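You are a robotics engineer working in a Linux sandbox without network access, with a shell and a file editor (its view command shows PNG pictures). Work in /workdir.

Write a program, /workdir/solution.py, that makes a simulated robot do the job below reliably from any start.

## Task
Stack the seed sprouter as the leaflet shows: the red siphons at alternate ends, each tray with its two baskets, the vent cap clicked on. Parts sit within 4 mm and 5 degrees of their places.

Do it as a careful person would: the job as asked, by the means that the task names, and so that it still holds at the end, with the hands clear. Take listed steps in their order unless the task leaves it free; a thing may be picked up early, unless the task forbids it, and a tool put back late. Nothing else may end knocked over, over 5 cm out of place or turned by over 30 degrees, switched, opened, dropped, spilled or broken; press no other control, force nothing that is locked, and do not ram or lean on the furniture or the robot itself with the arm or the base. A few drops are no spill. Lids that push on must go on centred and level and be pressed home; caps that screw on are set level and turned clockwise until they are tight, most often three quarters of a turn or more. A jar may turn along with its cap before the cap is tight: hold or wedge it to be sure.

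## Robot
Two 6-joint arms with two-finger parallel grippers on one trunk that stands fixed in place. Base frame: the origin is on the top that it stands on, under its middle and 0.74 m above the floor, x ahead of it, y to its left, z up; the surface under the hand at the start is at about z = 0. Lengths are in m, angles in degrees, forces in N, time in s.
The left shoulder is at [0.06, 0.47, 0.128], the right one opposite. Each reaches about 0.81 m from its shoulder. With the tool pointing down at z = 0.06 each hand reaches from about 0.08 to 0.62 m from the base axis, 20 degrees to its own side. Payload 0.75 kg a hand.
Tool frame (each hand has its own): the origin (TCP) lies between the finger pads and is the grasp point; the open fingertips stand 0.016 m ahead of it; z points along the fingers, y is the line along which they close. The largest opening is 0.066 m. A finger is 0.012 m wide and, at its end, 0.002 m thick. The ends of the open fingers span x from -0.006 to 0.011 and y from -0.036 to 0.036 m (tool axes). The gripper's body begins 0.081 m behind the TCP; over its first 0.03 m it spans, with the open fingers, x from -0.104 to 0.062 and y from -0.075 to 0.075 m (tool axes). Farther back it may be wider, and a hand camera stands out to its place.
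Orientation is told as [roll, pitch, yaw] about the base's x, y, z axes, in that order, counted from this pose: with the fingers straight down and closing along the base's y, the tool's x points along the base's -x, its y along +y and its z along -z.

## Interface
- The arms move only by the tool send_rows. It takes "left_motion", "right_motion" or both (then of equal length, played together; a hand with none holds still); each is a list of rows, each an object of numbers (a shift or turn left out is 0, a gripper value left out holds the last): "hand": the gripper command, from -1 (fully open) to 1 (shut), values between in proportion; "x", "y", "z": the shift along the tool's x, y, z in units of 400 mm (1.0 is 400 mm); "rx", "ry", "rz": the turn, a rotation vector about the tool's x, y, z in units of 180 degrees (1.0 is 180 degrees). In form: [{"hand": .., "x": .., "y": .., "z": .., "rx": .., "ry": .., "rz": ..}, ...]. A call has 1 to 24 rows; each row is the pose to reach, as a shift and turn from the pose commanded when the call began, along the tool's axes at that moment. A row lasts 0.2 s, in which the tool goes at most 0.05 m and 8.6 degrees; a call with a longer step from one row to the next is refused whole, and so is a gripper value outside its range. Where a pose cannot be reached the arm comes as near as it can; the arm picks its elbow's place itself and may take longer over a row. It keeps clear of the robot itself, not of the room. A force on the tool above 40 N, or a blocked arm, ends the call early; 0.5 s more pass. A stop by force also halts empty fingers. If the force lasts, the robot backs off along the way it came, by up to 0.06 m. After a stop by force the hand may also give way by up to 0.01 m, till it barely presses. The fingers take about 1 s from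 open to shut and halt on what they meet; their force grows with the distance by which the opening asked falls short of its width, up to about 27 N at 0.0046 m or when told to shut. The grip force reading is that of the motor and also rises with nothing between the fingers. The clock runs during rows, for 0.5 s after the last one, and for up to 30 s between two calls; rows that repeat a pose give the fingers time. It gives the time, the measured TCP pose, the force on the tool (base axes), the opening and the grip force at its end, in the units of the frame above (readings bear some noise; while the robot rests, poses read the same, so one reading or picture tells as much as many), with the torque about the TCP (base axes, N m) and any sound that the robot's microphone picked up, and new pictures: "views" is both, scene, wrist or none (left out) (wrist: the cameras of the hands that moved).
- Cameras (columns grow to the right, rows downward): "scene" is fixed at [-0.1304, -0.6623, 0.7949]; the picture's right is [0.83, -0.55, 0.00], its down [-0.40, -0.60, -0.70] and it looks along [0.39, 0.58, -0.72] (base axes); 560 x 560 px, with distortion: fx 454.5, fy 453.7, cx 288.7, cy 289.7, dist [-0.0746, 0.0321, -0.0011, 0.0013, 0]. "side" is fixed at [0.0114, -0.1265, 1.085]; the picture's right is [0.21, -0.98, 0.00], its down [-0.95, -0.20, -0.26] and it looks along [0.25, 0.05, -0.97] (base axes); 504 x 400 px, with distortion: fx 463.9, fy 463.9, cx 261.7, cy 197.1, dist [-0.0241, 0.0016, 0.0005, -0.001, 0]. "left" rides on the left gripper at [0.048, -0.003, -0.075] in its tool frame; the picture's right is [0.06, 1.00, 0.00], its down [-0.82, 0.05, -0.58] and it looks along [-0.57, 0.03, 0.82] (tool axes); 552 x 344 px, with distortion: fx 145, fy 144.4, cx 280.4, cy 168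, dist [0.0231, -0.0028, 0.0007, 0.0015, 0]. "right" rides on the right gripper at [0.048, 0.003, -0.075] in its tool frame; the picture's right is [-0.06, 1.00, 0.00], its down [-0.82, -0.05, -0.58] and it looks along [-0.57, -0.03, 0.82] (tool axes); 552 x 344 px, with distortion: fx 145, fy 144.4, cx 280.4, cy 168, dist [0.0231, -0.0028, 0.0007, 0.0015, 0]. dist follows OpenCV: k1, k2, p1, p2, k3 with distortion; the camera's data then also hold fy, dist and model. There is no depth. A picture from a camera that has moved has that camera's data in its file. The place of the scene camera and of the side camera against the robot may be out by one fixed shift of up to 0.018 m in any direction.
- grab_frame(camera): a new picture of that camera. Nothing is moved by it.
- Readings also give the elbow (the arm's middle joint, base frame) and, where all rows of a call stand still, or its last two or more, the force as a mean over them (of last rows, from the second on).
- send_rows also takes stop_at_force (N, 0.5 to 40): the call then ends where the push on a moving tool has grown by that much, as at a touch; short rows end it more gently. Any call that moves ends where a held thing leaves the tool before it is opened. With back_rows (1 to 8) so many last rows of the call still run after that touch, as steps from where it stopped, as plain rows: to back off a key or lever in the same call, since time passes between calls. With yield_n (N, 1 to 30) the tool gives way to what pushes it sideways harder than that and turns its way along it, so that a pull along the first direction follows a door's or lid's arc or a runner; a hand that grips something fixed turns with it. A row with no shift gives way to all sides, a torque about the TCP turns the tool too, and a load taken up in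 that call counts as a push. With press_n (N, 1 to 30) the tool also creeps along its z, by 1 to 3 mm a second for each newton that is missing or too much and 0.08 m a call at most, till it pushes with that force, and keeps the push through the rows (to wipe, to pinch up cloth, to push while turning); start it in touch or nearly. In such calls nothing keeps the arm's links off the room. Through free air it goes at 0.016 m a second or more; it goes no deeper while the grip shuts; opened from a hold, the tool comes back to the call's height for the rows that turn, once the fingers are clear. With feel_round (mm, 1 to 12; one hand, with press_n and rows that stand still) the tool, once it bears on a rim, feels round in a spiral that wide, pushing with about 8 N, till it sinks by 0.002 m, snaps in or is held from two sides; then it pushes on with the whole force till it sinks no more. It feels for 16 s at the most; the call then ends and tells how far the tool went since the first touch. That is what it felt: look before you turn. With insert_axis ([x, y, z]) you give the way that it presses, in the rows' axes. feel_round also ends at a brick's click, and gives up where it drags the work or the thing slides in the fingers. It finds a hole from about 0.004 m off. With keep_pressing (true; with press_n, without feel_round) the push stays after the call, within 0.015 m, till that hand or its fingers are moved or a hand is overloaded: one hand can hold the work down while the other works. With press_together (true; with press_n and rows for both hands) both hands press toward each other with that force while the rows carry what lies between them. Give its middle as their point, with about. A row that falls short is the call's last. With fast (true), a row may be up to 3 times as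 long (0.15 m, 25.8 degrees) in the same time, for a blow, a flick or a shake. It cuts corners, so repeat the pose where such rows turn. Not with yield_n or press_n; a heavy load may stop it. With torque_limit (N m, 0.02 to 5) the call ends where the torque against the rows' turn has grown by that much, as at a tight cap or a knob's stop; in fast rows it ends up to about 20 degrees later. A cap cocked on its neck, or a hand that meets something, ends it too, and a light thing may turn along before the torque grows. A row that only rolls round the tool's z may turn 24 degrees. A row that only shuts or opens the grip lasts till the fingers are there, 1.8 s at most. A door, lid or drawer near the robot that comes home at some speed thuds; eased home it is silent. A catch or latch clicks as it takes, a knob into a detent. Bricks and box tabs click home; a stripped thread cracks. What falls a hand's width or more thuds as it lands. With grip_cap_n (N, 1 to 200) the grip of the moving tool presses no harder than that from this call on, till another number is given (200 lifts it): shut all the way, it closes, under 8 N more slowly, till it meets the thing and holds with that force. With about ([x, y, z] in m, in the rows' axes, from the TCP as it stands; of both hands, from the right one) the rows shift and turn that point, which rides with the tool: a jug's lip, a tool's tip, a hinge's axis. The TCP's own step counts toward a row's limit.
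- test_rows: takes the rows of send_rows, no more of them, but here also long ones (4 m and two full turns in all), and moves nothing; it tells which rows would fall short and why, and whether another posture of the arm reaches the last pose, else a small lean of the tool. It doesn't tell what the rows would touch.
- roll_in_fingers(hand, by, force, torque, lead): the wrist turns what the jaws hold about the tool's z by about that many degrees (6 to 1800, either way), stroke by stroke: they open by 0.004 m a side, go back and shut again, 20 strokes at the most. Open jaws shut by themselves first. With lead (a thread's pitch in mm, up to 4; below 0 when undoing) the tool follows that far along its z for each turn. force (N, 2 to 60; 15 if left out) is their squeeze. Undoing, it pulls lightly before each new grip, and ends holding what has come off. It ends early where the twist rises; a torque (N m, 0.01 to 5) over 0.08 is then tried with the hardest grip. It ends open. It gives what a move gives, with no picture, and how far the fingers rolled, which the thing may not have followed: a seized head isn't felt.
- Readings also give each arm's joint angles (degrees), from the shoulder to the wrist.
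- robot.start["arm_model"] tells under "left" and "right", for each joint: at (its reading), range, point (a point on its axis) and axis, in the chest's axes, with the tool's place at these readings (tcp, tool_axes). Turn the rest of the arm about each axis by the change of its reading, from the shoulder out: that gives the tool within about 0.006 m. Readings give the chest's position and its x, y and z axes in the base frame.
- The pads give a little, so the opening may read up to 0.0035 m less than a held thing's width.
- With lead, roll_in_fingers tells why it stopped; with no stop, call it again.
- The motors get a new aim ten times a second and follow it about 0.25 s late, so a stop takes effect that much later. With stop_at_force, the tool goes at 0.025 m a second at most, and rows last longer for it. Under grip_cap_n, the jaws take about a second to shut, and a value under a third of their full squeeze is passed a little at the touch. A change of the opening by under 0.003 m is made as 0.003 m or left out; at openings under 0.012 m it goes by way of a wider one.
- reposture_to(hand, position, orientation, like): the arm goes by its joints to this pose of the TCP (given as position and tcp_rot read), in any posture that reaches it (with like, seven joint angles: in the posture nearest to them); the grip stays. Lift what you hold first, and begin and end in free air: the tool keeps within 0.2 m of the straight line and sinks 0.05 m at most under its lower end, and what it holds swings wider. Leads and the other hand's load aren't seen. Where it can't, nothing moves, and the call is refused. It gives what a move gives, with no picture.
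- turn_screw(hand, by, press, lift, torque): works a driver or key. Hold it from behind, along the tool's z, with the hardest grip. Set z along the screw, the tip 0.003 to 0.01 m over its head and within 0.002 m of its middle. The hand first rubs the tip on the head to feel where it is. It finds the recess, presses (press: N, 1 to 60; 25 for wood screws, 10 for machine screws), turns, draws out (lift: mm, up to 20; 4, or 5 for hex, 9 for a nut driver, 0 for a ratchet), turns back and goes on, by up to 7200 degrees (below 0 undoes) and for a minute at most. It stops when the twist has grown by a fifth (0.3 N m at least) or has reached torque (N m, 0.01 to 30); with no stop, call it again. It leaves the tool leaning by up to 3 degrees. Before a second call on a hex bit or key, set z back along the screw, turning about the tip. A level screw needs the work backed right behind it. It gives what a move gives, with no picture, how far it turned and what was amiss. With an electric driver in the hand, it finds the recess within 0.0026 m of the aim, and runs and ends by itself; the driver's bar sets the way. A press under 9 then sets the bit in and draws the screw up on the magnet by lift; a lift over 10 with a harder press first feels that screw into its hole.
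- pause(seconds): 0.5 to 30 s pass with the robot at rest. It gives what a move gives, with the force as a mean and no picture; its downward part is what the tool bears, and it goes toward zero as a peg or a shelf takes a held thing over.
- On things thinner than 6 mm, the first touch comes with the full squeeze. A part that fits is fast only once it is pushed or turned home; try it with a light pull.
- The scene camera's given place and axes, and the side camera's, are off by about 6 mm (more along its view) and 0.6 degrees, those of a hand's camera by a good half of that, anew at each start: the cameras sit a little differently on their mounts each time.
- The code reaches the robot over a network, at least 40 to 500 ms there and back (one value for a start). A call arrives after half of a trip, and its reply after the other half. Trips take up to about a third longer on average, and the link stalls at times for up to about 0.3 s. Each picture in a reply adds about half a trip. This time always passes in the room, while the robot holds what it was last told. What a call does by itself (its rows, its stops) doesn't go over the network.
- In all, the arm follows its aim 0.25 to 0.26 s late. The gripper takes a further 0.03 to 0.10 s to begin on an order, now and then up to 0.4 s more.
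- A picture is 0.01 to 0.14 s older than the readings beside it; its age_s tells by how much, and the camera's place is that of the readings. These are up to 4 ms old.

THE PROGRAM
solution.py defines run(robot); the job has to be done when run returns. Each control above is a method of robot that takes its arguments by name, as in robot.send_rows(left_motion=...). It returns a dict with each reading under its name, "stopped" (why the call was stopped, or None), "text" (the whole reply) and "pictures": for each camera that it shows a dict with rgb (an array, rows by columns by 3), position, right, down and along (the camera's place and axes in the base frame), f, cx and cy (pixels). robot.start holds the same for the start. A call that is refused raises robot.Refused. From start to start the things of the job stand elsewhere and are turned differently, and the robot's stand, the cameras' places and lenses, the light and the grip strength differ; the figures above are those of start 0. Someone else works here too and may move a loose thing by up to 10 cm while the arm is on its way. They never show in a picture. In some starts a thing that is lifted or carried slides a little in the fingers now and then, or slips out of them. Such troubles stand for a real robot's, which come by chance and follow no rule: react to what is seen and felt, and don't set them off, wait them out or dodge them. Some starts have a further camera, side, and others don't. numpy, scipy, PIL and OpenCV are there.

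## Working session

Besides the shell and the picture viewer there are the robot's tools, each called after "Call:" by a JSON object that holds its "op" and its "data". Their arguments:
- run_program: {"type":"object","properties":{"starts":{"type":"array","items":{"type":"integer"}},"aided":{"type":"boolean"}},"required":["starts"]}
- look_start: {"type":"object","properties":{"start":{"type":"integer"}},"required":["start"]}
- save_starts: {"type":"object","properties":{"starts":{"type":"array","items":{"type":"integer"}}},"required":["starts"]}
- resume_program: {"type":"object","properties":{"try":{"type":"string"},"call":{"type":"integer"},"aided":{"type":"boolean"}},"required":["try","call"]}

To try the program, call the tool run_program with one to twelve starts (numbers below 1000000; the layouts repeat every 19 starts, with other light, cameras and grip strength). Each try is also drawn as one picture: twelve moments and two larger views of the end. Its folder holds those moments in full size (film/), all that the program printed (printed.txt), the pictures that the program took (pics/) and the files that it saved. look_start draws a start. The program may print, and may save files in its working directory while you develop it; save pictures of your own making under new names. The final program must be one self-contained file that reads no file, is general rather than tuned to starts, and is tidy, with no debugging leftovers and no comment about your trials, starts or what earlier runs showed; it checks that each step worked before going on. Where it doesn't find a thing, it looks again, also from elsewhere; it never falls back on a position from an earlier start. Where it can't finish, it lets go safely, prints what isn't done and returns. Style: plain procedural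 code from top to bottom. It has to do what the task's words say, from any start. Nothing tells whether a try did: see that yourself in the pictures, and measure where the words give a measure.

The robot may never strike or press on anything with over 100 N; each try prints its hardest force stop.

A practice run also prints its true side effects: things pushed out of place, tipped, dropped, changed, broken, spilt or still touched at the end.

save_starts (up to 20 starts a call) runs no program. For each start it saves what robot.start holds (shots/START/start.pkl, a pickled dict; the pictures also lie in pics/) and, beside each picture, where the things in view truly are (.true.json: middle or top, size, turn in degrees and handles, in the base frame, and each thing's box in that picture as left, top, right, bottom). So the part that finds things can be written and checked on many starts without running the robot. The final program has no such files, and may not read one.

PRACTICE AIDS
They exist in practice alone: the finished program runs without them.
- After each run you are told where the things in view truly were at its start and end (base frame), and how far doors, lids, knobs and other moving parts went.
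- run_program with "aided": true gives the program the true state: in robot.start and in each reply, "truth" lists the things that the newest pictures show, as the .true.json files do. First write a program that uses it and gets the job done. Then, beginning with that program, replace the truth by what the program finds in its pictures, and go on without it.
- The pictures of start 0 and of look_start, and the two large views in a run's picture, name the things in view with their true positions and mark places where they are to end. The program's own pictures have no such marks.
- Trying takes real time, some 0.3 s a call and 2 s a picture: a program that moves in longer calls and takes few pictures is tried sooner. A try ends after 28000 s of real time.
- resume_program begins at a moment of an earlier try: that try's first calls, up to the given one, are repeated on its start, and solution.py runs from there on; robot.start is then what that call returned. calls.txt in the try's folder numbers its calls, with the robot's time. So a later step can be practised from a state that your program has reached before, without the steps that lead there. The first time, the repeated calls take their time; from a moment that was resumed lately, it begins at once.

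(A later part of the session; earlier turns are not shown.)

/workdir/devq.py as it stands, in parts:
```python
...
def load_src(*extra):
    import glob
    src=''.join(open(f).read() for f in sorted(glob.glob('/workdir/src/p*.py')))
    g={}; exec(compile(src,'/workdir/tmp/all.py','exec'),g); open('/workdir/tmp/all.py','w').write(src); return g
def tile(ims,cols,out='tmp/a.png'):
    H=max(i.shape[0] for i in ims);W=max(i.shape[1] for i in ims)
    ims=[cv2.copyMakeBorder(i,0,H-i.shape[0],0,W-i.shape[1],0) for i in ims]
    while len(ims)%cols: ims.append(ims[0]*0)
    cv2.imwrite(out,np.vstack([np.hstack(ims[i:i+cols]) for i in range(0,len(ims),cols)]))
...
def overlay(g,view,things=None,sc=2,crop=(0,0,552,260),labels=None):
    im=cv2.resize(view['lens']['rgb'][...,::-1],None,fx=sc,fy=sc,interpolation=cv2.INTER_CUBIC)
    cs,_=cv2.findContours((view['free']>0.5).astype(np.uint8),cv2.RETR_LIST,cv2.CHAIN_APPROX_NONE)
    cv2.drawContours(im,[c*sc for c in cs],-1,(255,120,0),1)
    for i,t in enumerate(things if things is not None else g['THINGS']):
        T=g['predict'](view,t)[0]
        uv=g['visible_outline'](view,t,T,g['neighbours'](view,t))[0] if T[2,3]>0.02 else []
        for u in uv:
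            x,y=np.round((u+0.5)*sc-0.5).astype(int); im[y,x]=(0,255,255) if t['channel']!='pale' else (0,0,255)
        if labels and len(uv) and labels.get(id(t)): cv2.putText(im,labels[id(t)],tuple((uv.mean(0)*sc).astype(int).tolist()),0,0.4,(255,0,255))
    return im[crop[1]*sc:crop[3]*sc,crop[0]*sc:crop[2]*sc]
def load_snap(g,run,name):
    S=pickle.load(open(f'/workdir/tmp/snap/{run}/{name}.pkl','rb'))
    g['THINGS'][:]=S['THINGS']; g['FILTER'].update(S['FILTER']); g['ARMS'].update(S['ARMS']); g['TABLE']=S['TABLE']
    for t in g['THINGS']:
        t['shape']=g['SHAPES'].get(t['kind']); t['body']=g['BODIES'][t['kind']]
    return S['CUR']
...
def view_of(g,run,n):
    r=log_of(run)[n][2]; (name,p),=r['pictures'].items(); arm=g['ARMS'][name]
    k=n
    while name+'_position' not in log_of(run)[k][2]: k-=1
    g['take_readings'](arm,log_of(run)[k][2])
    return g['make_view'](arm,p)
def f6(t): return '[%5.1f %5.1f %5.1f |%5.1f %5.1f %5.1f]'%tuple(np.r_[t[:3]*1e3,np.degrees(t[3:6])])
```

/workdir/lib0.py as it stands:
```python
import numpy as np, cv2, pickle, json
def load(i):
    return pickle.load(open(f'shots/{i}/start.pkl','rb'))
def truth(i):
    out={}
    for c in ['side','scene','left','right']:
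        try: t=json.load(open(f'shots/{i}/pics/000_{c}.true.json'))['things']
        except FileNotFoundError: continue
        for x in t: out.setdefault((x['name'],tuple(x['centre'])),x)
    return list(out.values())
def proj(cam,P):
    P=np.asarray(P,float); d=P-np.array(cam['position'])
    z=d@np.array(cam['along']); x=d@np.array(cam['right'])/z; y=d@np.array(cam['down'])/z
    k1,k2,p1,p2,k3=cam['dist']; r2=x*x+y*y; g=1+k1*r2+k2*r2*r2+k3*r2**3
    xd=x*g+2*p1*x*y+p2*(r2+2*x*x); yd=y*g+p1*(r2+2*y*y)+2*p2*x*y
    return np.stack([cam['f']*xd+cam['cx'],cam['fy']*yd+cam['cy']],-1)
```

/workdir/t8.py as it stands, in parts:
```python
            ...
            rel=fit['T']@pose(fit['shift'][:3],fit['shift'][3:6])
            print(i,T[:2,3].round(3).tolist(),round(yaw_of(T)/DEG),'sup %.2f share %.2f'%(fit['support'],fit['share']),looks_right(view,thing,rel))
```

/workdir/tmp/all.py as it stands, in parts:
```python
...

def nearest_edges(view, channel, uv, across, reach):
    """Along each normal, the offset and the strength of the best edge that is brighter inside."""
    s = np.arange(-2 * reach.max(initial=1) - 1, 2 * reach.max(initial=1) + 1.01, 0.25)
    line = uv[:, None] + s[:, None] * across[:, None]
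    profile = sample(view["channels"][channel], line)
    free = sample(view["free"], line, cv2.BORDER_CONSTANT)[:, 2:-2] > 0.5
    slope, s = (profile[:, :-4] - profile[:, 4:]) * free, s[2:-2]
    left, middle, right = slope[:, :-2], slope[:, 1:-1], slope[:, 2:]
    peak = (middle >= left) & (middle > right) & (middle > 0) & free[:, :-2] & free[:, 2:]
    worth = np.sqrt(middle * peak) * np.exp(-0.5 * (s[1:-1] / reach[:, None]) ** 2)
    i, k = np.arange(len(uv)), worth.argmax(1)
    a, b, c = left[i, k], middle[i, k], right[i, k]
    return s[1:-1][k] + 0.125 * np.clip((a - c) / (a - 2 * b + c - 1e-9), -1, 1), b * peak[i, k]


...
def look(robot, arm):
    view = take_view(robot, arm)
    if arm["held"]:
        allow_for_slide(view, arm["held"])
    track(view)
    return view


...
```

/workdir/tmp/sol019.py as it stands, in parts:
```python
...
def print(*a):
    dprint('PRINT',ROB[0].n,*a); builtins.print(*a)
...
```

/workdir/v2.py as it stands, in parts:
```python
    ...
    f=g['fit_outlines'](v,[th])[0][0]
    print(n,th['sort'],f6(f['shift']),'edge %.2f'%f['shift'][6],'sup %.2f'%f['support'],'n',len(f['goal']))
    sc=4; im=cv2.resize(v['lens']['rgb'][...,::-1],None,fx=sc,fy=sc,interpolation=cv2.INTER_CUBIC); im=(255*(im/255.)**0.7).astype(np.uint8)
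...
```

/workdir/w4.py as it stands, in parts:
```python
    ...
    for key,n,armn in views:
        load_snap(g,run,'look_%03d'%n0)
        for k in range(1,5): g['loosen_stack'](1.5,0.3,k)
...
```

```bash
cd /workdir; export OMP_NUM_THREADS=1; grep -B12 -A6 "no free way" runs/019_start57/dbg.txt | cut -c1-170; echo; grep -B62 -A25 "does not go home" runs/019_start58/dbg.txt | grep -v settle | cut -c1-200
```

```text
   settle 4 [ -1.3  -1.4   0.1 |  0.4  -0.2  -0.3] -> [ -0.1   0.2   1.1 | -0.2  -0.1   0.0]
   dip 383 rel[  0.3  -0.4  29.1 |  0.3   0.5   0.1] lag -0.9 F [-2.2, -7.3, -2.6]
   step 384 rel[ -0.7   0.5  23.5 |  0.2  -0.2  -0.0] lag 1.5 F [6.5, 14.0, 3.7]
   step 385 rel[ -0.4   0.3  15.6 |  0.2  -0.3  -0.0] lag 1.6 F [2.8, 9.3, 4.4]
   step 386 rel[ -0.1  -0.4   5.6 |  0.2   0.1  -0.1] lag -0.4 F [1.3, 2.3, 4.9]
   step 387 rel[  0.4  -0.2   0.9 |  0.2  -0.3  -0.1] lag 2.9 F [2.9, 13.0, 10.6]
   step 388 rel[  0.5  -0.3   0.9 |  0.1  -0.8  -0.1] lag 3.9 F [3.9, 13.1, 12.0]
   look 389 thing 1.00/0.57 base 0.91/0.34 rel[  0.3  -0.6   0.6 |  0.3  -0.8  -0.2] d[ -0.3  -0.1  -0.3 |  0.3  -0.0  -0.1] TRUE [0.23, -0.027] yaw 90.0 tilt 0 z [0.138,
   look 392 thing 0.96/0.75 base 1.00/0.41 rel[  0.8   1.3   0.5 |  0.5  -0.7  -0.2]  TRUE [0.23, -0.027] yaw 90.0 tilt 0 z [0.138, 0.168]
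  DONE purple basket True
PICK siphon [0.134, 0.075, 0.0] right 0 -8 cost 4.6 call 392 t 786.8
   detour None
PRINT 393 the right arm has no free way; trying again
PICK siphon [0.134, 0.075, 0.0] left 0 -24 cost 5.4 call 395 t 814.0
   look 401 thing 1.00/1.00 base -   TRUE [0.133, 0.076] yaw -96.0 tilt 0 z [0.0, 0.029]
   look 403 thing 1.00/1.00 base -   TRUE [0.133, 0.076] yaw -96.0 tilt 0 z [0.0, 0.029]
   settle 7 [  0.8  -0.4  -0.4 |  0.1  -0.1  -1.5] -> [  0.2  -0.8  -1.3 | -0.8   0.1  -0.3]
   settle 1 [ -1.2  -0.2  -2.3 | -0.1  -0.0   0.1] -> [  0.3  -0.2  -1.2 |  0.0  -1.0  -0.1]
   grip 17.6

   look 173 thing 0.69/0.49 base -  d[ -0.1  -0.1  -0.1 | -0.0  -0.1   0.1] TRUE [0.069, -0.214] yaw 59.0 tilt 0 z [0.06, 0.107]
  PLACE on tray call 173
   look 175 thing 0.55/0.18 base 1.00/0.07 rel[-11.6 -25.1  66.3 |  0.2   0.1  -0.2] d[ -0.0  -0.0   0.0 |  0.0  -0.0  -0.0] TRUE [0.311, 0.049] yaw 93.0 tilt 1 z [0.152, 0.201]
  LOWER nudge [0. 0. 0.]
   look 177 thing 0.76/0.21 base 1.00/0.10 rel[ -0.1   1.2   9.1 |  0.3   0.5   0.1] d[  0.4  -0.0  -0.0 |  0.1   0.2  -0.2] TRUE [0.285, 0.059] yaw 94.0 tilt 1 z [0.095, 0.144]
   dip 183 rel[  0.7  -0.3   0.3 | -0.1   0.7   0.1] lag 4.6 F [-6.3, -18.1, 1.8]
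   look 184 thing 0.88/0.20 base 1.00/0.08 rel[  0.9  -0.2   0.3 | -0.1   0.5  -0.0] d[  0.3   0.0   0.1 |  0.0  -0.2  -0.1] TRUE [0.286, 0.059] yaw 94.0 tilt 0 z [0.088, 0.134]
   look 187 thing 1.00/0.28 base 1.00/0.10 rel[  0.3  -0.4  -0.4 | -0.2   0.4  -0.1]  TRUE [0.286, 0.059] yaw 94.0 tilt 0 z [0.088, 0.134]
  DONE tray True
PICK orange basket [0.427, -0.009, -0.0] right 90 -16 cost 5.4 call 187 t 312.4
   look 191 thing 0.72/0.65 base -   TRUE [0.419, -0.008] yaw 29.0 tilt 0 z [0.0, 0.03]
   look 193 thing 1.00/0.64 base -   TRUE [0.419, -0.008] yaw 29.0 tilt 0 z [0.0, 0.03]
   grip 6.6
   look 197 thing 1.00/0.56 base -   TRUE [0.42, -0.007] yaw 29.0 tilt 0 z [0.0, 0.03]
   look 199 thing 1.00/0.54 base -  d[  0.2  -0.2   0.2 | -0.4  -0.0   0.1] TRUE [0.42, -0.009] yaw 29.0 tilt 0 z [0.058, 0.088]
  PLACE on tray call 199
   detour 35
   look 203 thing 0.92/0.54 base 1.00/0.26 rel[  0.6  -1.7  58.5 |  1.6   0.0  -0.1] SLID[  0.3  -0.9  -1.3 |  1.9  -0.1   0.0] TRUE [0.292, 0.002] yaw -86.0 tilt 0 z [0.156, 0.186]
  LOWER nudge [0. 0. 0.]
   look 205 thing 0.94/0.53 base 1.00/0.29 rel[ -0.0  -0.3  42.4 | -0.1   0.3  -0.0] d[ -0.0  -0.0  -0.1 | -0.1   0.2   0.0] TRUE [0.295, 0.003] yaw -86.0 tilt 2 z [0.139, 0.171]
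   dip 208 rel[ -1.1  -0.1  37.7 | -0.1   0.3   0.3] lag 7.7 F [-3.5, -6.5, 4.1]
   look 209 thing 0.94/0.54 base 0.94/0.39 rel[ -1.2  -0.0  37.8 | -0.4   0.4   0.3] d[ -0.1   0.0   0.1 | -0.3   0.1   0.0] TRUE [0.294, 0.004] yaw -86.0 tilt 2 z [0.134, 0.166]
   look 211 thing 0.90/0.53 base 0.93/0.28 rel[ -0.8  -0.6  45.7 | -0.5   0.5   0.3] d[  0.1   0.0  -0.0 |  0.2   0.1   0.0] TRUE [0.294, 0.004] yaw -86.0 tilt 2 z [0.142, 0.175]
  LOWER nudge [1.4 0.  0. ]
   look 213 thing 0.94/0.54 base 0.93/0.29 rel[  1.4  -0.0  44.3 | -0.1   0.2  -0.0] d[  0.0  -0.0   0.0 |  0.0   0.1   0.0] TRUE [0.295, 0.002] yaw -86.0 tilt 2 z [0.141, 0.173]
   dip 215 rel[  0.7   0.1  37.6 | -0.1   0.5   0.2] lag 7.6 F [-1.3, -2.6, 5.2]
   look 216 thing 0.94/0.54 base 1.00/0.30 rel[  0.8   0.1  37.7 | -0.1   0.6   0.2] d[  0.0  -0.0  -0.0 | -0.0   0.1   0.0] TRUE [0.295, 0.002] yaw -86.0 tilt 1 z [0.134, 0.166]
   look 218 thing 0.94/0.54 base 1.00/0.29 rel[  1.0  -0.4  45.5 | -0.1   0.7   0.2] d[ -0.0   0.0  -0.1 |  0.1   0.2   0.0] TRUE [0.294, 0.002] yaw -86.0 tilt 2 z [0.142, 0.174]
  LOWER nudge [-1.4  0.   0. ]
   look 220 thing 0.92/0.54 base 1.00/0.29 rel[ -1.0  -0.2  44.7 |  0.1   0.1  -0.2] d[ -0.0  -0.0   0.0 |  0.0   0.1   0.0] TRUE [0.295, 0.005] yaw -86.0 tilt 2 z [0.141, 0.173]
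   dip 222 rel[ -3.1   0.9  37.6 |  0.2   0.2   0.1] lag 7.6 F [-0.5, 1.8, 8.3]
   look 223 thing 0.92/0.54 base 1.00/0.38 rel[ -3.2   1.1  37.6 |  0.1   0.2   0.1] d[ -0.0   0.0   0.0 | -0.1   0.0   0.0] TRUE [0.295, 0.006] yaw -86.0 tilt 1 z [0.134, 0.166]
   look 225 thing 0.92/0.54 base 1.00/0.27 rel[ -3.0   1.2  47.1 |  0.4   0.4   0.1] d[ -0.0   0.1  -0.1 |  0.2   0.1   0.0] TRUE [0.295, 0.006] yaw -86.0 tilt 1 z [0.144, 0.176]
  LOWER nudge [0.  1.2 0. ]
   look 227 thing 0.94/0.54 base 0.93/0.30 rel[  1.5   0.1  41.7 | -0.5  -0.4   0.0] d[  0.0  -0.0  -0.0 | -0.0   0.1  -0.0] TRUE [0.295, 0.002] yaw -86.0 tilt 2 z [0.137, 0.171]
   dip 230 rel[ -2.8   2.5  37.7 |  0.1   0.7   0.3] lag 7.7 F [-1.3, -0.8, 7.6]
   look 231 thing 0.92/0.54 base 0.94/0.36 rel[ -2.9   2.5  37.6 |  0.0   0.7   0.3] d[ -0.1  -0.0  -0.0 | -0.1   0.0   0.0] TRUE [0.297, 0.006] yaw -86.0 tilt 1 z [0.134, 0.166]
   look 233 thing 0.94/0.55 base 0.92/0.34 rel[ -3.9   2.8  48.3 | -0.3   0.9   0.5] d[ -0.1   0.0  -0.1 | -0.2   0.0   0.0] TRUE [0.297, 0.007] yaw -86.0 tilt 1 z [0.145, 0.177]
  LOWER nudge [ 0.  -1.2  0. ]
   look 235 thing 0.95/0.54 base 0.93/0.29 rel[ -0.2  -1.3  43.1 |  0.1   0.3  -0.2] d[  0.1  -0.0   0.1 |  0.2   0.0  -0.0] TRUE [0.293, 0.004] yaw -87.0 tilt 1 z [0.14, 0.172]
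   dip 242 rel[ -0.1  -0.6  33.7 |  0.3  -0.1  -0.0] lag 3.7 F [-2.0, -3.8, 4.1]
   look 243 thing 0.95/0.54 base 0.78/0.51 rel[ -0.2  -0.8  33.6 |  0.1  -0.1  -0.2] d[ -0.0   0.0  -0.0 | -0.2   0.0   0.0] TRUE [0.294, 0.003] yaw -86.0 tilt 2 z [0.13, 0.163]
   look 245 thing 0.94/0.54 base 0.93/0.31 rel[  0.6  -0.7  44.4 |  0.4  -0.3  -0.1] d[  0.1   0.0   0.0 |  0.4   0.0  -0.0] TRUE [0.294, 0.003] yaw -86.0 tilt 2 z [0.141, 0.174]
  LOWER nudge [2.6 0.  0. ]
   look 247 thing 0.94/0.54 base 1.00/0.30 rel[  2.6  -0.1  43.0 |  0.0  -0.0  -0.1] d[  0.0  -0.0   0.0 |  0.0   0.1  -0.0] TRUE [0.295, 0.001] yaw -86.0 tilt 2 z [0.139, 0.172]
   dip 251 rel[  2.2   1.3  37.4 |  0.4   0.2   0.0] lag 7.4 F [-4.2, -10.3, 3.5]
   look 252 thing 0.92/0.54 base 0.93/0.31 rel[  2.2   1.4  37.4 |  0.4   0.2   0.0] d[  0.0   0.0   0.0 |  0.0  -0.0   0.0] TRUE [0.296, 0.001] yaw -86.0 tilt 1 z [0.134, 0.166]
   look 254 thing 0.92/0.54 base 1.00/0.30 rel[  2.7   1.1  44.3 |  0.6   0.1   0.1] d[ -0.0   0.0   0.0 |  0.3   0.1  -0.0] TRUE [0.296, 0.001] yaw -86.0 tilt 1 z [0.141, 0.173]
  LOWER nudge [-2.6  0.   0. ]
   look 256 thing 0.95/0.54 base 1.00/0.37 rel[ -2.3   0.0  43.0 | -0.5   0.2  -0.1] d[ -0.2   0.0  -0.0 | -0.3   0.0   0.0] TRUE [0.295, 0.006] yaw -86.0 tilt 2 z [0.138, 0.172]
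   dip 258 rel[ -2.6   0.5  37.9 |  0.1   0.2  -0.0] lag 7.9 F [-4.1, -9.3, 3.9]
   look 259 thing 0.95/0.54 base 0.94/0.39 rel[ -2.8   0.5  37.9 |  0.1   0.0  -0.1] d[ -0.0   0.0   0.1 | -0.0  -0.1  -0.0] TRUE [0.295, 0.006] yaw -86.0 tilt 2 z [0.134, 0.166]
   look 261 thing 0.92/0.54 base 1.00/0.26 rel[ -2.6   1.1  49.7 |  0.6   0.0  -0.2] d[  0.1  -0.0   0.0 |  0.3  -0.1  -0.0] TRUE [0.296, 0.006] yaw -86.0 tilt 1 z [0.146, 0.178]
PRINT 261 the orange basket does not go home; trying again
  PLACE on table call 263
   look 267 thing 1.00/0.55 base - rel[  0.8   0.8  62.4 | -0.3  -0.2  -0.1] d[ -0.0   0.7   0.5 | -0.5  -0.0  -0.0] TRUE [0.214, -0.179] yaw 3.0 tilt 2 z [0.062, 0.095]
  LOWER nudge [0. 0. 0.]
   look 269 thing 1.00/0.55 base - rel[  1.2   0.8   7.4 | -0.2  -0.2   0.1] d[ -0.1   0.3   0.4 | -0.2  -0.1  -0.0] TRUE [0.214, -0.18] yaw 4.0 tilt 2 z [0.007, 0.039]
   dip 271 rel[  0.9   1.4  -0.6 | -0.1  -0.0  -0.4] lag 3.4 F [-2.8, -5.5, 6.9]
   look 272 thing 1.00/0.56 base - rel[  0.8   1.8  -0.6 | -0.2  -0.0  -0.5] d[ -0.2   0.2   0.3 | -0.1   0.0   0.0] TRUE [0.214, -0.179] yaw 3.0 tilt 0 z [0.0, 0.03]
  DONE orange basket False
PICK orange basket [0.221, -0.178, 0.0] right 90 0 cost 3.3 call 274 t 433.4
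   look 278 thing 1.00/0.76 base -   TRUE [0.214, -0.179] yaw 3.0 tilt 0 z [0.0, 0.03]
   look 280 thing 1.00/0.68 base -   TRUE [0.214, -0.179] yaw 3.0 tilt 0 z [0.0, 0.03]
   grip 6.6
   look 283 thing 1.00/0.55 base -   TRUE [0.215, -0.179] yaw 3.0 tilt 0 z [0.0, 0.03]
   look 285 thing 1.00/0.56 base -  d[  0.3  -0.0   0.2 |  0.1   0.0  -0.0] TRUE [0.216, -0.179] yaw 3.0 tilt 0 z [0.06, 0.09]
  PLACE on tray call 285
   look 287 thing 0.94/0.56 base 1.00/0.20 rel[ -2.3   1.5  65.5 | -1.1   0.1   0.0] SLID[ -0.7   1.5  -0.7 | -0.7   0.6   0.1] TRUE [0.293, 0.001] yaw 94.0 tilt 1 z [0.161, 0.192]
  LOWER nudge [0. 0. 0.]
   look 289 thing 0.86/0.56 base 0.85/0.20 rel[ -0.0  -0.1  45.0 | -0.4  -0.2   0.0] d[ -0.0   0.0  -0.2 |  0.1  -0.1   0.1] TRUE [0.295, 0.003] yaw 94.0 tilt 1 z [0.141, 0.172]
   dip 291 rel[  0.8  -0.3  37.7 | -0.2  -0.0  -0.1] lag 7.7 F [-7.7, -16.2, 2.8]
   look 292 thing 0.85/0.56 base 1.00/0.29 rel[  0.7  -0.4  37.7 | -0.2  -0.2  -0.1] d[ -0.0  -0.1  -0.0 | -0.0  -0.2  -0.1] TRUE [0.295, 0.004] yaw 94.0 tilt 0 z [0.134, 0.164]
   look 294 thing 0.92/0.56 base 0.85/0.21 rel[  0.8   0.0  45.0 | -0.3  -0.2  -0.2] d[ -0.0  -0.1   0.1 | -0.4  -0.2  -0.0] TRUE [0.294, 0.004] yaw 94.0 tilt 0 z [0.141, 0.171]
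  LOWER nudge [-1.4 -0.   0. ]
   look 296 thing 0.86/0.56 base 0.86/0.21 rel[ -1.5   0.5  42.4 | -0.1  -0.2   0.1] d[  0.0   0.0  -0.0 |  0.0  -0.2   0.0] TRUE [0.294, 0.002] yaw 94.0 tilt 0 z [0.139, 0.169]
```

```bash
cd /workdir; export OMP_NUM_THREADS=1; for r in 018_start54 018_start56 019_start60 019_start61 019_start63; do echo == $r; grep -B3 -A4 "not where it was" runs/$r/dbg.txt | cut -c1-130; done
```

```text
== 018_start54
  DONE orange basket True
PICK orange basket [0.508, 0.076, 0.0] left 90 8 cost 0.4 call 211 t 396.5
   look 216 thing 0.00/0.86 base -   TRUE [0.457, 0.141] yaw 60.0 tilt 0 z [0.0, 0.03]
PRINT 216 the orange basket is not where it was; trying again
   look 220 thing 0.00/0.86 base -   TRUE [0.457, 0.141] yaw 60.0 tilt 0 z [0.0, 0.03]
   FOUND orange basket [[0.454, 0.134, 0.0]]
PICK orange basket [0.455, 0.136, -0.0] left 90 0 cost 0.0 call 220 t 417.1
   look 223 thing 0.92/0.79 base -   TRUE [0.457, 0.141] yaw 60.0 tilt 0 z [0.0, 0.03]
== 018_start56
PICK tray [0.131, 0.156, -0.0] left -90 -8 cost 1.1 call 265 t 437.8
   look 269 thing 0.97/0.68 base -   TRUE [0.124, 0.159] yaw 87.0 tilt 0 z [0.0, 0.046]
   look 271 thing 0.02/0.63 base -   TRUE [0.154, 0.075] yaw 86.0 tilt 0 z [0.0, 0.046]
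PRINT 271 the tray is not where it was; trying again
   look 275 thing 0.02/0.63 base -   TRUE [0.15, 0.078] yaw 87.0 tilt 0 z [0.0, 0.046]
   FOUND tray [[0.155, 0.069, 0.0]]
PICK tray [0.156, 0.07, -0.0] left 90 16 cost 1.3 call 275 t 456.2
   look 279 thing 0.98/0.76 base -   TRUE [0.15, 0.078] yaw 87.0 tilt 0 z [0.0, 0.046]
== 019_start60
PICK green basket [0.509, 0.357, 0.0] left 90 0 cost 2.9 call 65 t 125.5
   look 68 thing 0.94/0.78 base -   TRUE [0.514, 0.355] yaw 149.0 tilt 0 z [0.0, 0.03]
   look 70 thing 0.00/0.67 base -   TRUE [0.554, 0.311] yaw 146.0 tilt 0 z [0.0, 0.03]
PRINT 70 the green basket is not where it was; trying again
PICK green basket [0.517, 0.152, 0.0] left 90 0 cost 3.0 call 72 t 139.1
   look 75 thing 1.00/0.77 base -   TRUE [0.523, 0.15] yaw -54.0 tilt 0 z [0.0, 0.03]
   look 77 thing 0.93/0.67 base -   TRUE [0.523, 0.15] yaw -54.0 tilt 0 z [0.0, 0.03]
   grip 6.8
--
   look 311 thing 0.83/1.00 base -   TRUE [0.461, -0.206] yaw -5.0 tilt 0 z [0.0, 0.03]
   look 313 thing 0.26/0.82 base -   TRUE [0.461, -0.206] yaw -5.0 tilt 0 z [0.0, 0.03]
   FOUND purple basket [[0.456, -0.203, 0.0]]
PRINT 313 the purple basket is not where it was; trying again
PICK purple basket [0.469, -0.312, -0.0] right 0 16 cost 6.8 call 316 t 575.7
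   look 319 thing 0.96/1.00 base -   TRUE [0.474, -0.315] yaw 178.0 tilt 0 z [0.0, 0.03]
   look 321 thing 0.65/0.82 base -   TRUE [0.474, -0.315] yaw 178.0 tilt 0 z [0.0, 0.03]
   settle 2 [ -1.5   0.0   0.3 | -0.1   0.1   0.1] -> [ -0.8  -0.9   0.5 | -0.4   0.1   0.4]
== 019_start61
  DONE tray True
PICK orange basket [0.381, 0.036, -0.0] left 0 -8 cost 7.5 call 218 t 350.2
   look 224 thing 0.30/0.75 base -   TRUE [0.378, 0.041] yaw 174.0 tilt 0 z [0.0, 0.03]
PRINT 224 the orange basket is not where it was; trying again
PICK orange basket [0.407, -0.069, -0.0] right 90 0 cost 3.7 call 226 t 373.8
   look 231 thing 0.94/0.78 base -   TRUE [0.407, -0.063] yaw -176.0 tilt 0 z [0.0, 0.03]
   look 233 thing 0.89/0.66 base -   TRUE [0.407, -0.063] yaw -176.0 tilt 0 z [0.0, 0.03]
   settle 2 [  1.2   0.5   1.6 |  0.1  -0.0  -0.0] -> [  0.1  -0.7   0.9 | -0.1   0.2  -0.0]
== 019_start63
PICK siphon [0.232, 0.111, 0.0] left 0 0 cost 1.5 call 356 t 707.8
   look 359 thing 0.00/1.00 base -   TRUE [0.205, 0.156] yaw 147.0 tilt 0 z [0.0, 0.029]
   FOUND siphon [[0.204, 0.157, 0.0]]
PRINT 359 the siphon is not where it was; trying again
PICK siphon [0.204, 0.158, 0.0] left 0 0 cost 1.5 call 361 t 730.3
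   look 364 thing 0.00/1.00 base -   TRUE [0.194, 0.174] yaw 147.0 tilt 0 z [0.0, 0.029]
   FOUND siphon [[0.193, 0.18, 0.0]]
PRINT 364 the siphon is not where it was; trying again
PICK siphon [0.192, 0.179, 0.0] left 0 0 cost 1.5 call 366 t 751.0
   look 369 thing 0.92/1.00 base -   TRUE [0.194, 0.174] yaw 147.0 tilt 0 z [0.0, 0.029]
   look 371 thing 0.75/1.00 base -   TRUE [0.194, 0.174] yaw 147.0 tilt 0 z [0.0, 0.029]
   settle 1 [ -0.2  -0.5  -0.5 |  0.1   0.2  -2.0] -> [  0.0  -0.9  -0.3 |  0.0   0.1   0.5]
--
PICK tray [0.364, 0.226, 0.0] left 90 24 cost 4.7 call 389 t 795.1
   look 393 thing 0.45/0.84 base -   TRUE [0.366, 0.22] yaw -78.0 tilt 0 z [0.0, 0.046]
   look 395 thing 0.27/0.68 base -   TRUE [0.366, 0.22] yaw -78.0 tilt 0 z [0.0, 0.046]
PRINT 395 the tray is not where it was; trying again
   look 399 thing 0.27/0.68 base -   TRUE [0.365, 0.221] yaw -78.0 tilt 0 z [0.0, 0.046]
   look 403 thing 0.27/0.68 base -   TRUE [0.365, 0.221] yaw -78.0 tilt 0 z [0.0, 0.046]
   look 407 thing 0.27/0.68 base -   TRUE [0.365, 0.221] yaw -78.0 tilt 0 z [0.0, 0.046]
   look 411 thing 0.27/0.68 base -   TRUE [0.365, 0.221] yaw -78.0 tilt 0 z [0.0, 0.046]
```

```bash
cd /workdir; export OMP_NUM_THREADS=1; cat > v9.py <<'EOF'
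# outline points of the stack and the thing, green where they lie on an edge:  RUN:n,n RUN:n ...
from devq import *
g=load_src(); globals().update({k:g[k] for k in ('MM','DEG','inv','norm')})
ims=[]
for a in sys.argv[1:]:
  run,ns=a.split(':')
  for n in map(int,ns.split(',')):
    C=load_snap(g,run,'look_%03d'%n); v=view_of(g,run,n)
    if v['arm']['held']: g['allow_for_slide'](v,v['arm']['held'])
    g['track'](v)
    sc=3; im=cv2.resize(v['lens']['rgb'][...,::-1],None,fx=sc,fy=sc,interpolation=cv2.INTER_CUBIC)
    for th in g['stacked']()+([C['thing']] if 'thing' in C else []):
        f=th.get('fit')
        if not f: continue
        T=f['T']@g['pose'](f['shift'][:3],f['shift'][3:6]); uv,ac,_,_=g['visible_outline'](v,th,T,f['others'])
        off,st=g['nearest_edges'](v,th['channel'],uv,ac,np.ones(len(uv)))
        print(n,th['sort'],'%.3f'%th['T'][2,3],'sup %.2f share %.2f'%(f['support'],f['share']),f6(f['shift']),'edge %.2f'%f['shift'][6])
        for u,o,s in zip(uv,off,st): cv2.circle(im,tuple(np.round((u+0.5)*sc-0.5).astype(int).tolist()),1,(0,255,0) if s>2 and abs(o-f['shift'][6])<0.9 else (0,0,255) if s>2 else (255,0,255),-1)
    im=im[60:700,450:1250].copy(); cv2.putText(im,run[9:]+':'+str(n),(4,14),0,0.5,(0,255,0)); ims.append(im)
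tile(ims,2)
EOF
python v9.py 019_start60:313 019_start61:224 019_start63:395 018_start52:301
```

```text
313 purple basket 0.000 sup 0.26 share 0.82 [ -0.3   0.0   0.8 |  0.3   0.4  -1.3] edge 0.10
224 tray 0.046 sup 1.00 share 0.05 [  1.3   0.9   0.4 | -0.1  -0.2   0.1] edge 0.05
224 dish -0.000 sup 0.98 share 0.44 [  1.5   0.8   0.5 | -0.0  -0.2  -0.1] edge 0.07
224 orange basket -0.000 sup 0.30 share 0.75 [ -0.7   1.3   0.2 |  0.0  -0.4   0.1] edge -0.48
395 tray 0.000 sup 0.27 share 0.68 [  0.2   1.1  -0.0 |  0.3  -0.2   1.1] edge -0.14
301 dish -0.000 sup 1.00 share 0.09 [ -0.8  -0.3   0.1 |  0.1  -0.1  -0.1] edge 0.02
301 tray -0.000 sup 0.40 share 0.79 [ -0.0  -0.1   0.0 |  0.3  -0.1   0.3] edge -0.26
```

View /workdir/tmp/a.png

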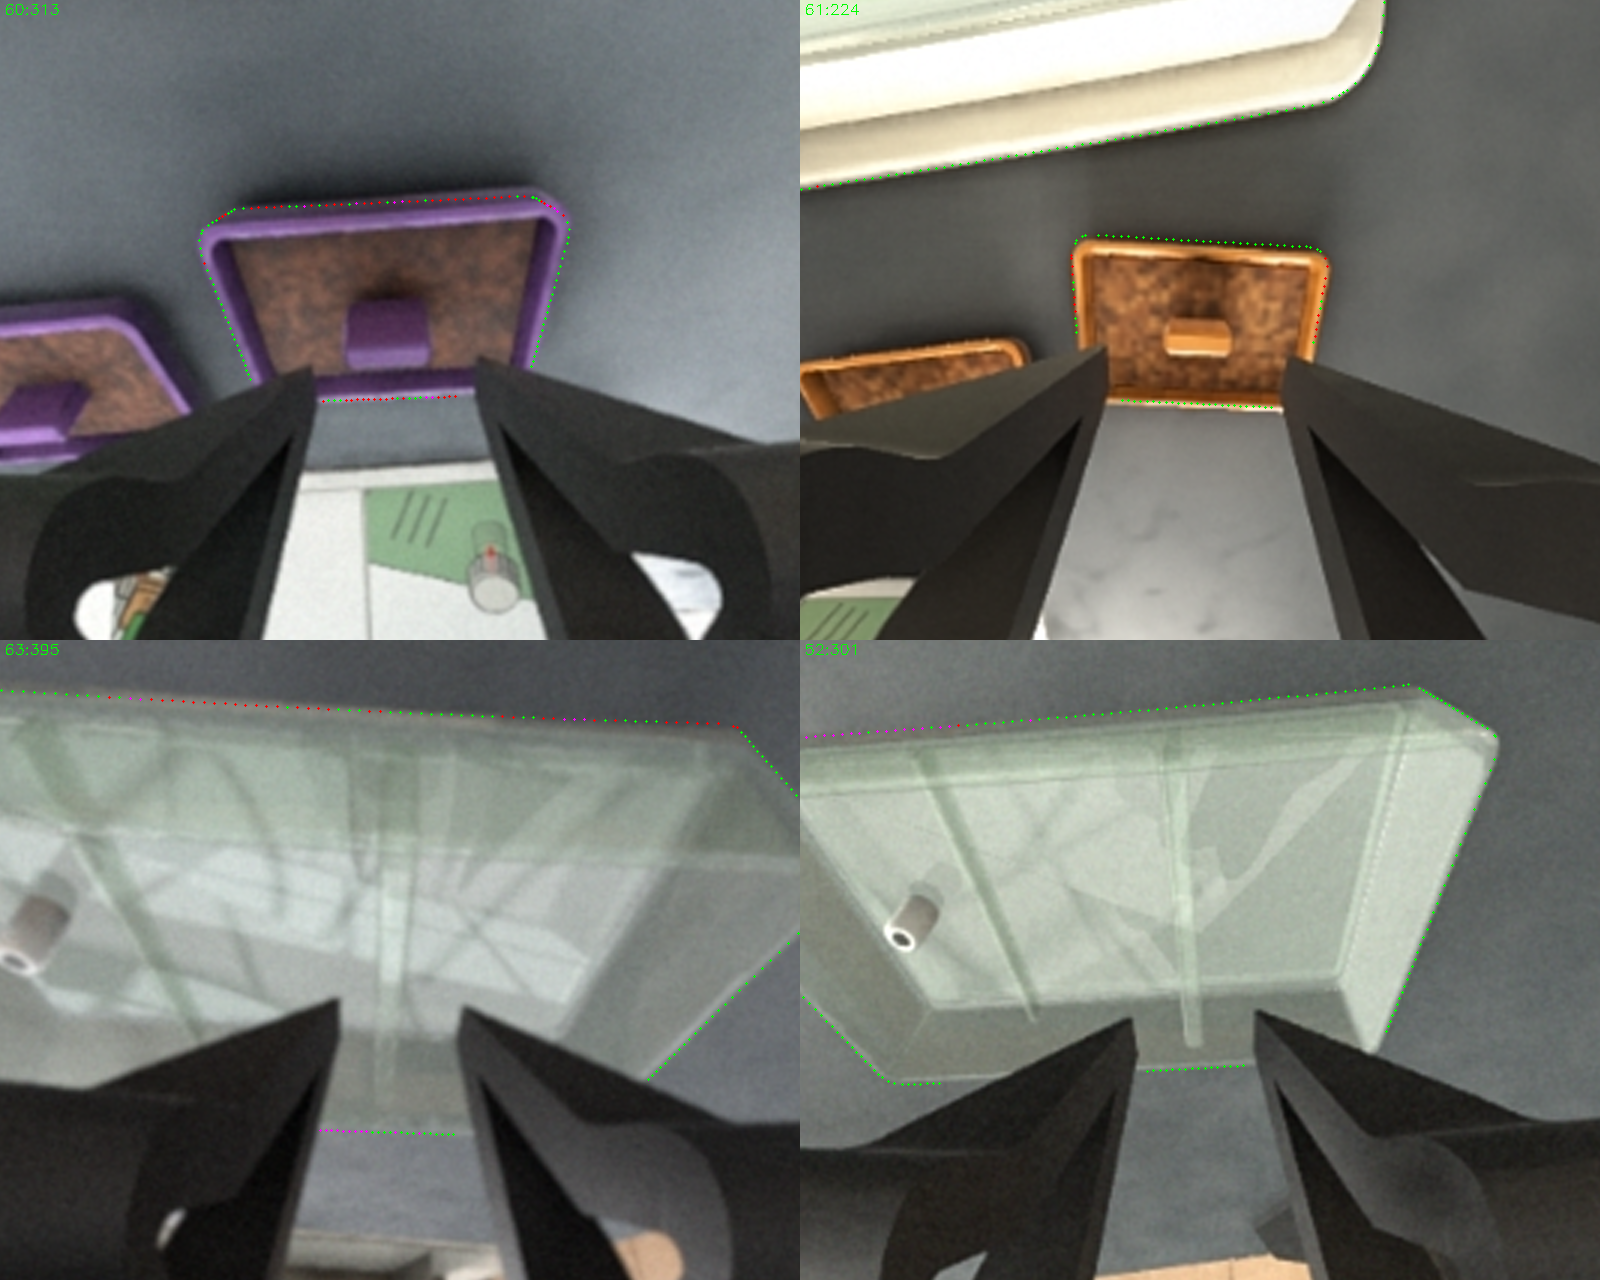

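```bash
cd /workdir; export OMP_NUM_THREADS=1; python v9.py 019_start58:199,203,205,289;  grep -A50 "does not go home" runs/019_start58/dbg.txt | grep -v settle | tail -22| cut -c1-200
```

```text
199 dish -0.000 sup 0.92 share 0.25 [  0.1  -0.1   0.1 | -0.1   0.6  -0.0] edge -0.12
199 tray 0.046 sup 1.00 share 0.06 [  0.2   0.3   0.4 |  0.1  -0.6   0.1] edge 0.28
199 orange basket 0.119 sup 1.00 share 0.54 [  0.2  -0.2   0.5 | -0.5  -0.1   0.1] edge -0.05
203 tray 0.087 sup 1.00 share 0.26 [ -0.0   0.3  -1.0 |  0.0   0.2   0.2] edge -0.05
203 orange basket 0.120 sup 0.92 share 0.54 [  0.3  -0.9  -1.4 |  2.0   0.0   0.0] edge 0.01
205 tray 0.087 sup 1.00 share 0.29 [  0.2   0.6  -0.6 |  0.0  -0.0   0.1] edge 0.03
205 orange basket 0.120 sup 0.94 share 0.53 [ -0.0  -0.0  -0.1 | -0.2   0.3   0.0] edge 0.05
289 dish -0.000 sup 1.00 share 0.38 [  0.5  -0.3  -0.1 | -0.3   0.2  -0.0] edge -0.05
289 tray 0.046 sup 1.00 share 0.06 [  0.5  -0.2   0.1 | -0.3  -0.0   0.0] edge -0.05
289 tray 0.087 sup 0.85 share 0.20 [ -0.7   0.3   0.2 |  0.1  -0.1   0.0] edge -0.31
289 orange basket 0.117 sup 0.86 share 0.56 [ -0.0   0.0  -0.3 |  0.1  -0.1   0.1] edge -0.15
   dip 299 rel[ -1.4   0.3  34.2 |  0.1   0.0   0.1] lag 4.2 F [-4.9, -10.3, 2.8]
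   look 300 thing 0.86/0.56 base 1.00/0.22 rel[ -1.4   0.3  34.2 |  0.1  -0.1   0.1] d[  0.0  -0.0  -0.0 | -0.0  -0.1   0.0] TRUE [0.295, 0.002] yaw 94.0 tilt 0 z [0.13, 0.16]
   look 302 thing 0.86/0.56 base 1.00/0.21 rel[ -1.4   0.8  43.6 |  0.2  -0.1   0.0] d[  0.1  -0.0   0.0 | -0.1  -0.1   0.0] TRUE [0.294, 0.002] yaw 94.0 tilt 0 z [0.139, 0.17]
  LOWER nudge [1.4 0.  0. ]
   look 304 thing 0.86/0.56 base 1.00/0.21 rel[  0.9   0.2  43.5 |  0.0  -0.1  -0.3] d[  0.0   0.0  -0.0 |  0.0  -0.1   0.0] TRUE [0.294, 0.004] yaw 93.0 tilt 0 z [0.139, 0.17]
   dip 307 rel[  1.3  -0.1  38.2 | -0.2  -0.3  -0.1] lag 8.2 F [-5.2, -10.7, 4.2]
   look 308 thing 0.85/0.54 base 1.00/0.29 rel[  1.4  -0.1  38.1 | -0.0  -0.5  -0.1] d[  0.1   0.0  -0.1 |  0.1  -0.2   0.0] TRUE [0.295, 0.005] yaw 94.0 tilt 0 z [0.134, 0.164]
   look 310 thing 0.89/0.55 base 1.00/0.22 rel[  1.1   0.2  41.2 |  0.1  -0.1  -0.2] d[ -0.1  -0.1   0.1 | -0.2  -0.2   0.0] TRUE [0.294, 0.004] yaw 94.0 tilt 1 z [0.137, 0.168]
  LOWER nudge [ 0.  -1.2  0. ]
   look 312 thing 0.86/0.55 base 0.97/0.21 rel[ -0.3  -2.0  44.7 | -0.5   0.1   0.0] d[ -0.0   0.0  -0.0 |  0.0  -0.0  -0.0] TRUE [0.296, 0.003] yaw 94.0 tilt 1 z [0.141, 0.172]
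   dip 315 rel[  0.9  -1.3  37.8 | -0.5  -0.2  -0.0] lag 7.9 F [-2.3, -4.1, 6.3]
   look 316 thing 0.86/0.56 base 1.00/0.27 rel[  1.0  -1.3  37.8 | -0.3  -0.3  -0.0] d[  0.1   0.0  -0.1 |  0.1  -0.0   0.0] TRUE [0.296, 0.004] yaw 94.0 tilt 0 z [0.134, 0.164]
   look 318 thing 0.86/0.56 base 1.00/0.20 rel[  1.3  -1.6  46.0 | -0.5  -0.3  -0.1] d[ -0.0  -0.0   0.1 | -0.2  -0.1  -0.0] TRUE [0.296, 0.004] yaw 94.0 tilt 0 z [0.142, 0.172]
  LOWER nudge [-0.   1.2  0. ]
   look 320 thing 0.86/0.55 base 1.00/0.22 rel[  0.1   1.7  43.8 |  0.2  -0.4   0.1] d[ -0.0  -0.0  -0.0 | -0.1  -0.0  -0.0] TRUE [0.293, 0.003] yaw 94.0 tilt 0 z [0.14, 0.171]
   dip 323 rel[  0.8   1.0  31.6 |  0.3  -0.0   0.0] lag 1.6 F [-4.5, -9.2, -1.0]
   step 324 rel[  0.2   1.6  22.8 |  0.2  -0.1  -0.1] lag 0.8 F [9.7, 20.1, 4.3]
   step 325 rel[  0.2   1.6  14.8 |  0.0  -0.1   0.0] lag 0.8 F [9.3, 19.6, 5.0]
   step 326 rel[  0.1   1.5   4.5 |  0.0  -0.2  -0.0] lag -1.5 F [5.1, 13.1, 4.4]
   step 327 rel[  0.8   1.5   0.7 | -0.1  -0.3  -0.1] lag 2.7 F [2.8, 7.0, 4.8]
   step 328 rel[  0.8   1.5   0.8 | -0.2  -0.3  -0.1] lag 3.8 F [0.8, 1.2, 8.2]
   look 329 thing 0.94/0.55 base 1.00/0.31 rel[  0.9   1.3   0.7 | -0.1  -0.3  -0.2] d[  0.1  -0.4  -0.2 |  0.1   0.0  -0.0] TRUE [0.293, 0.004] yaw 94.0 tilt 0 z [0.097, 0.127]
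```

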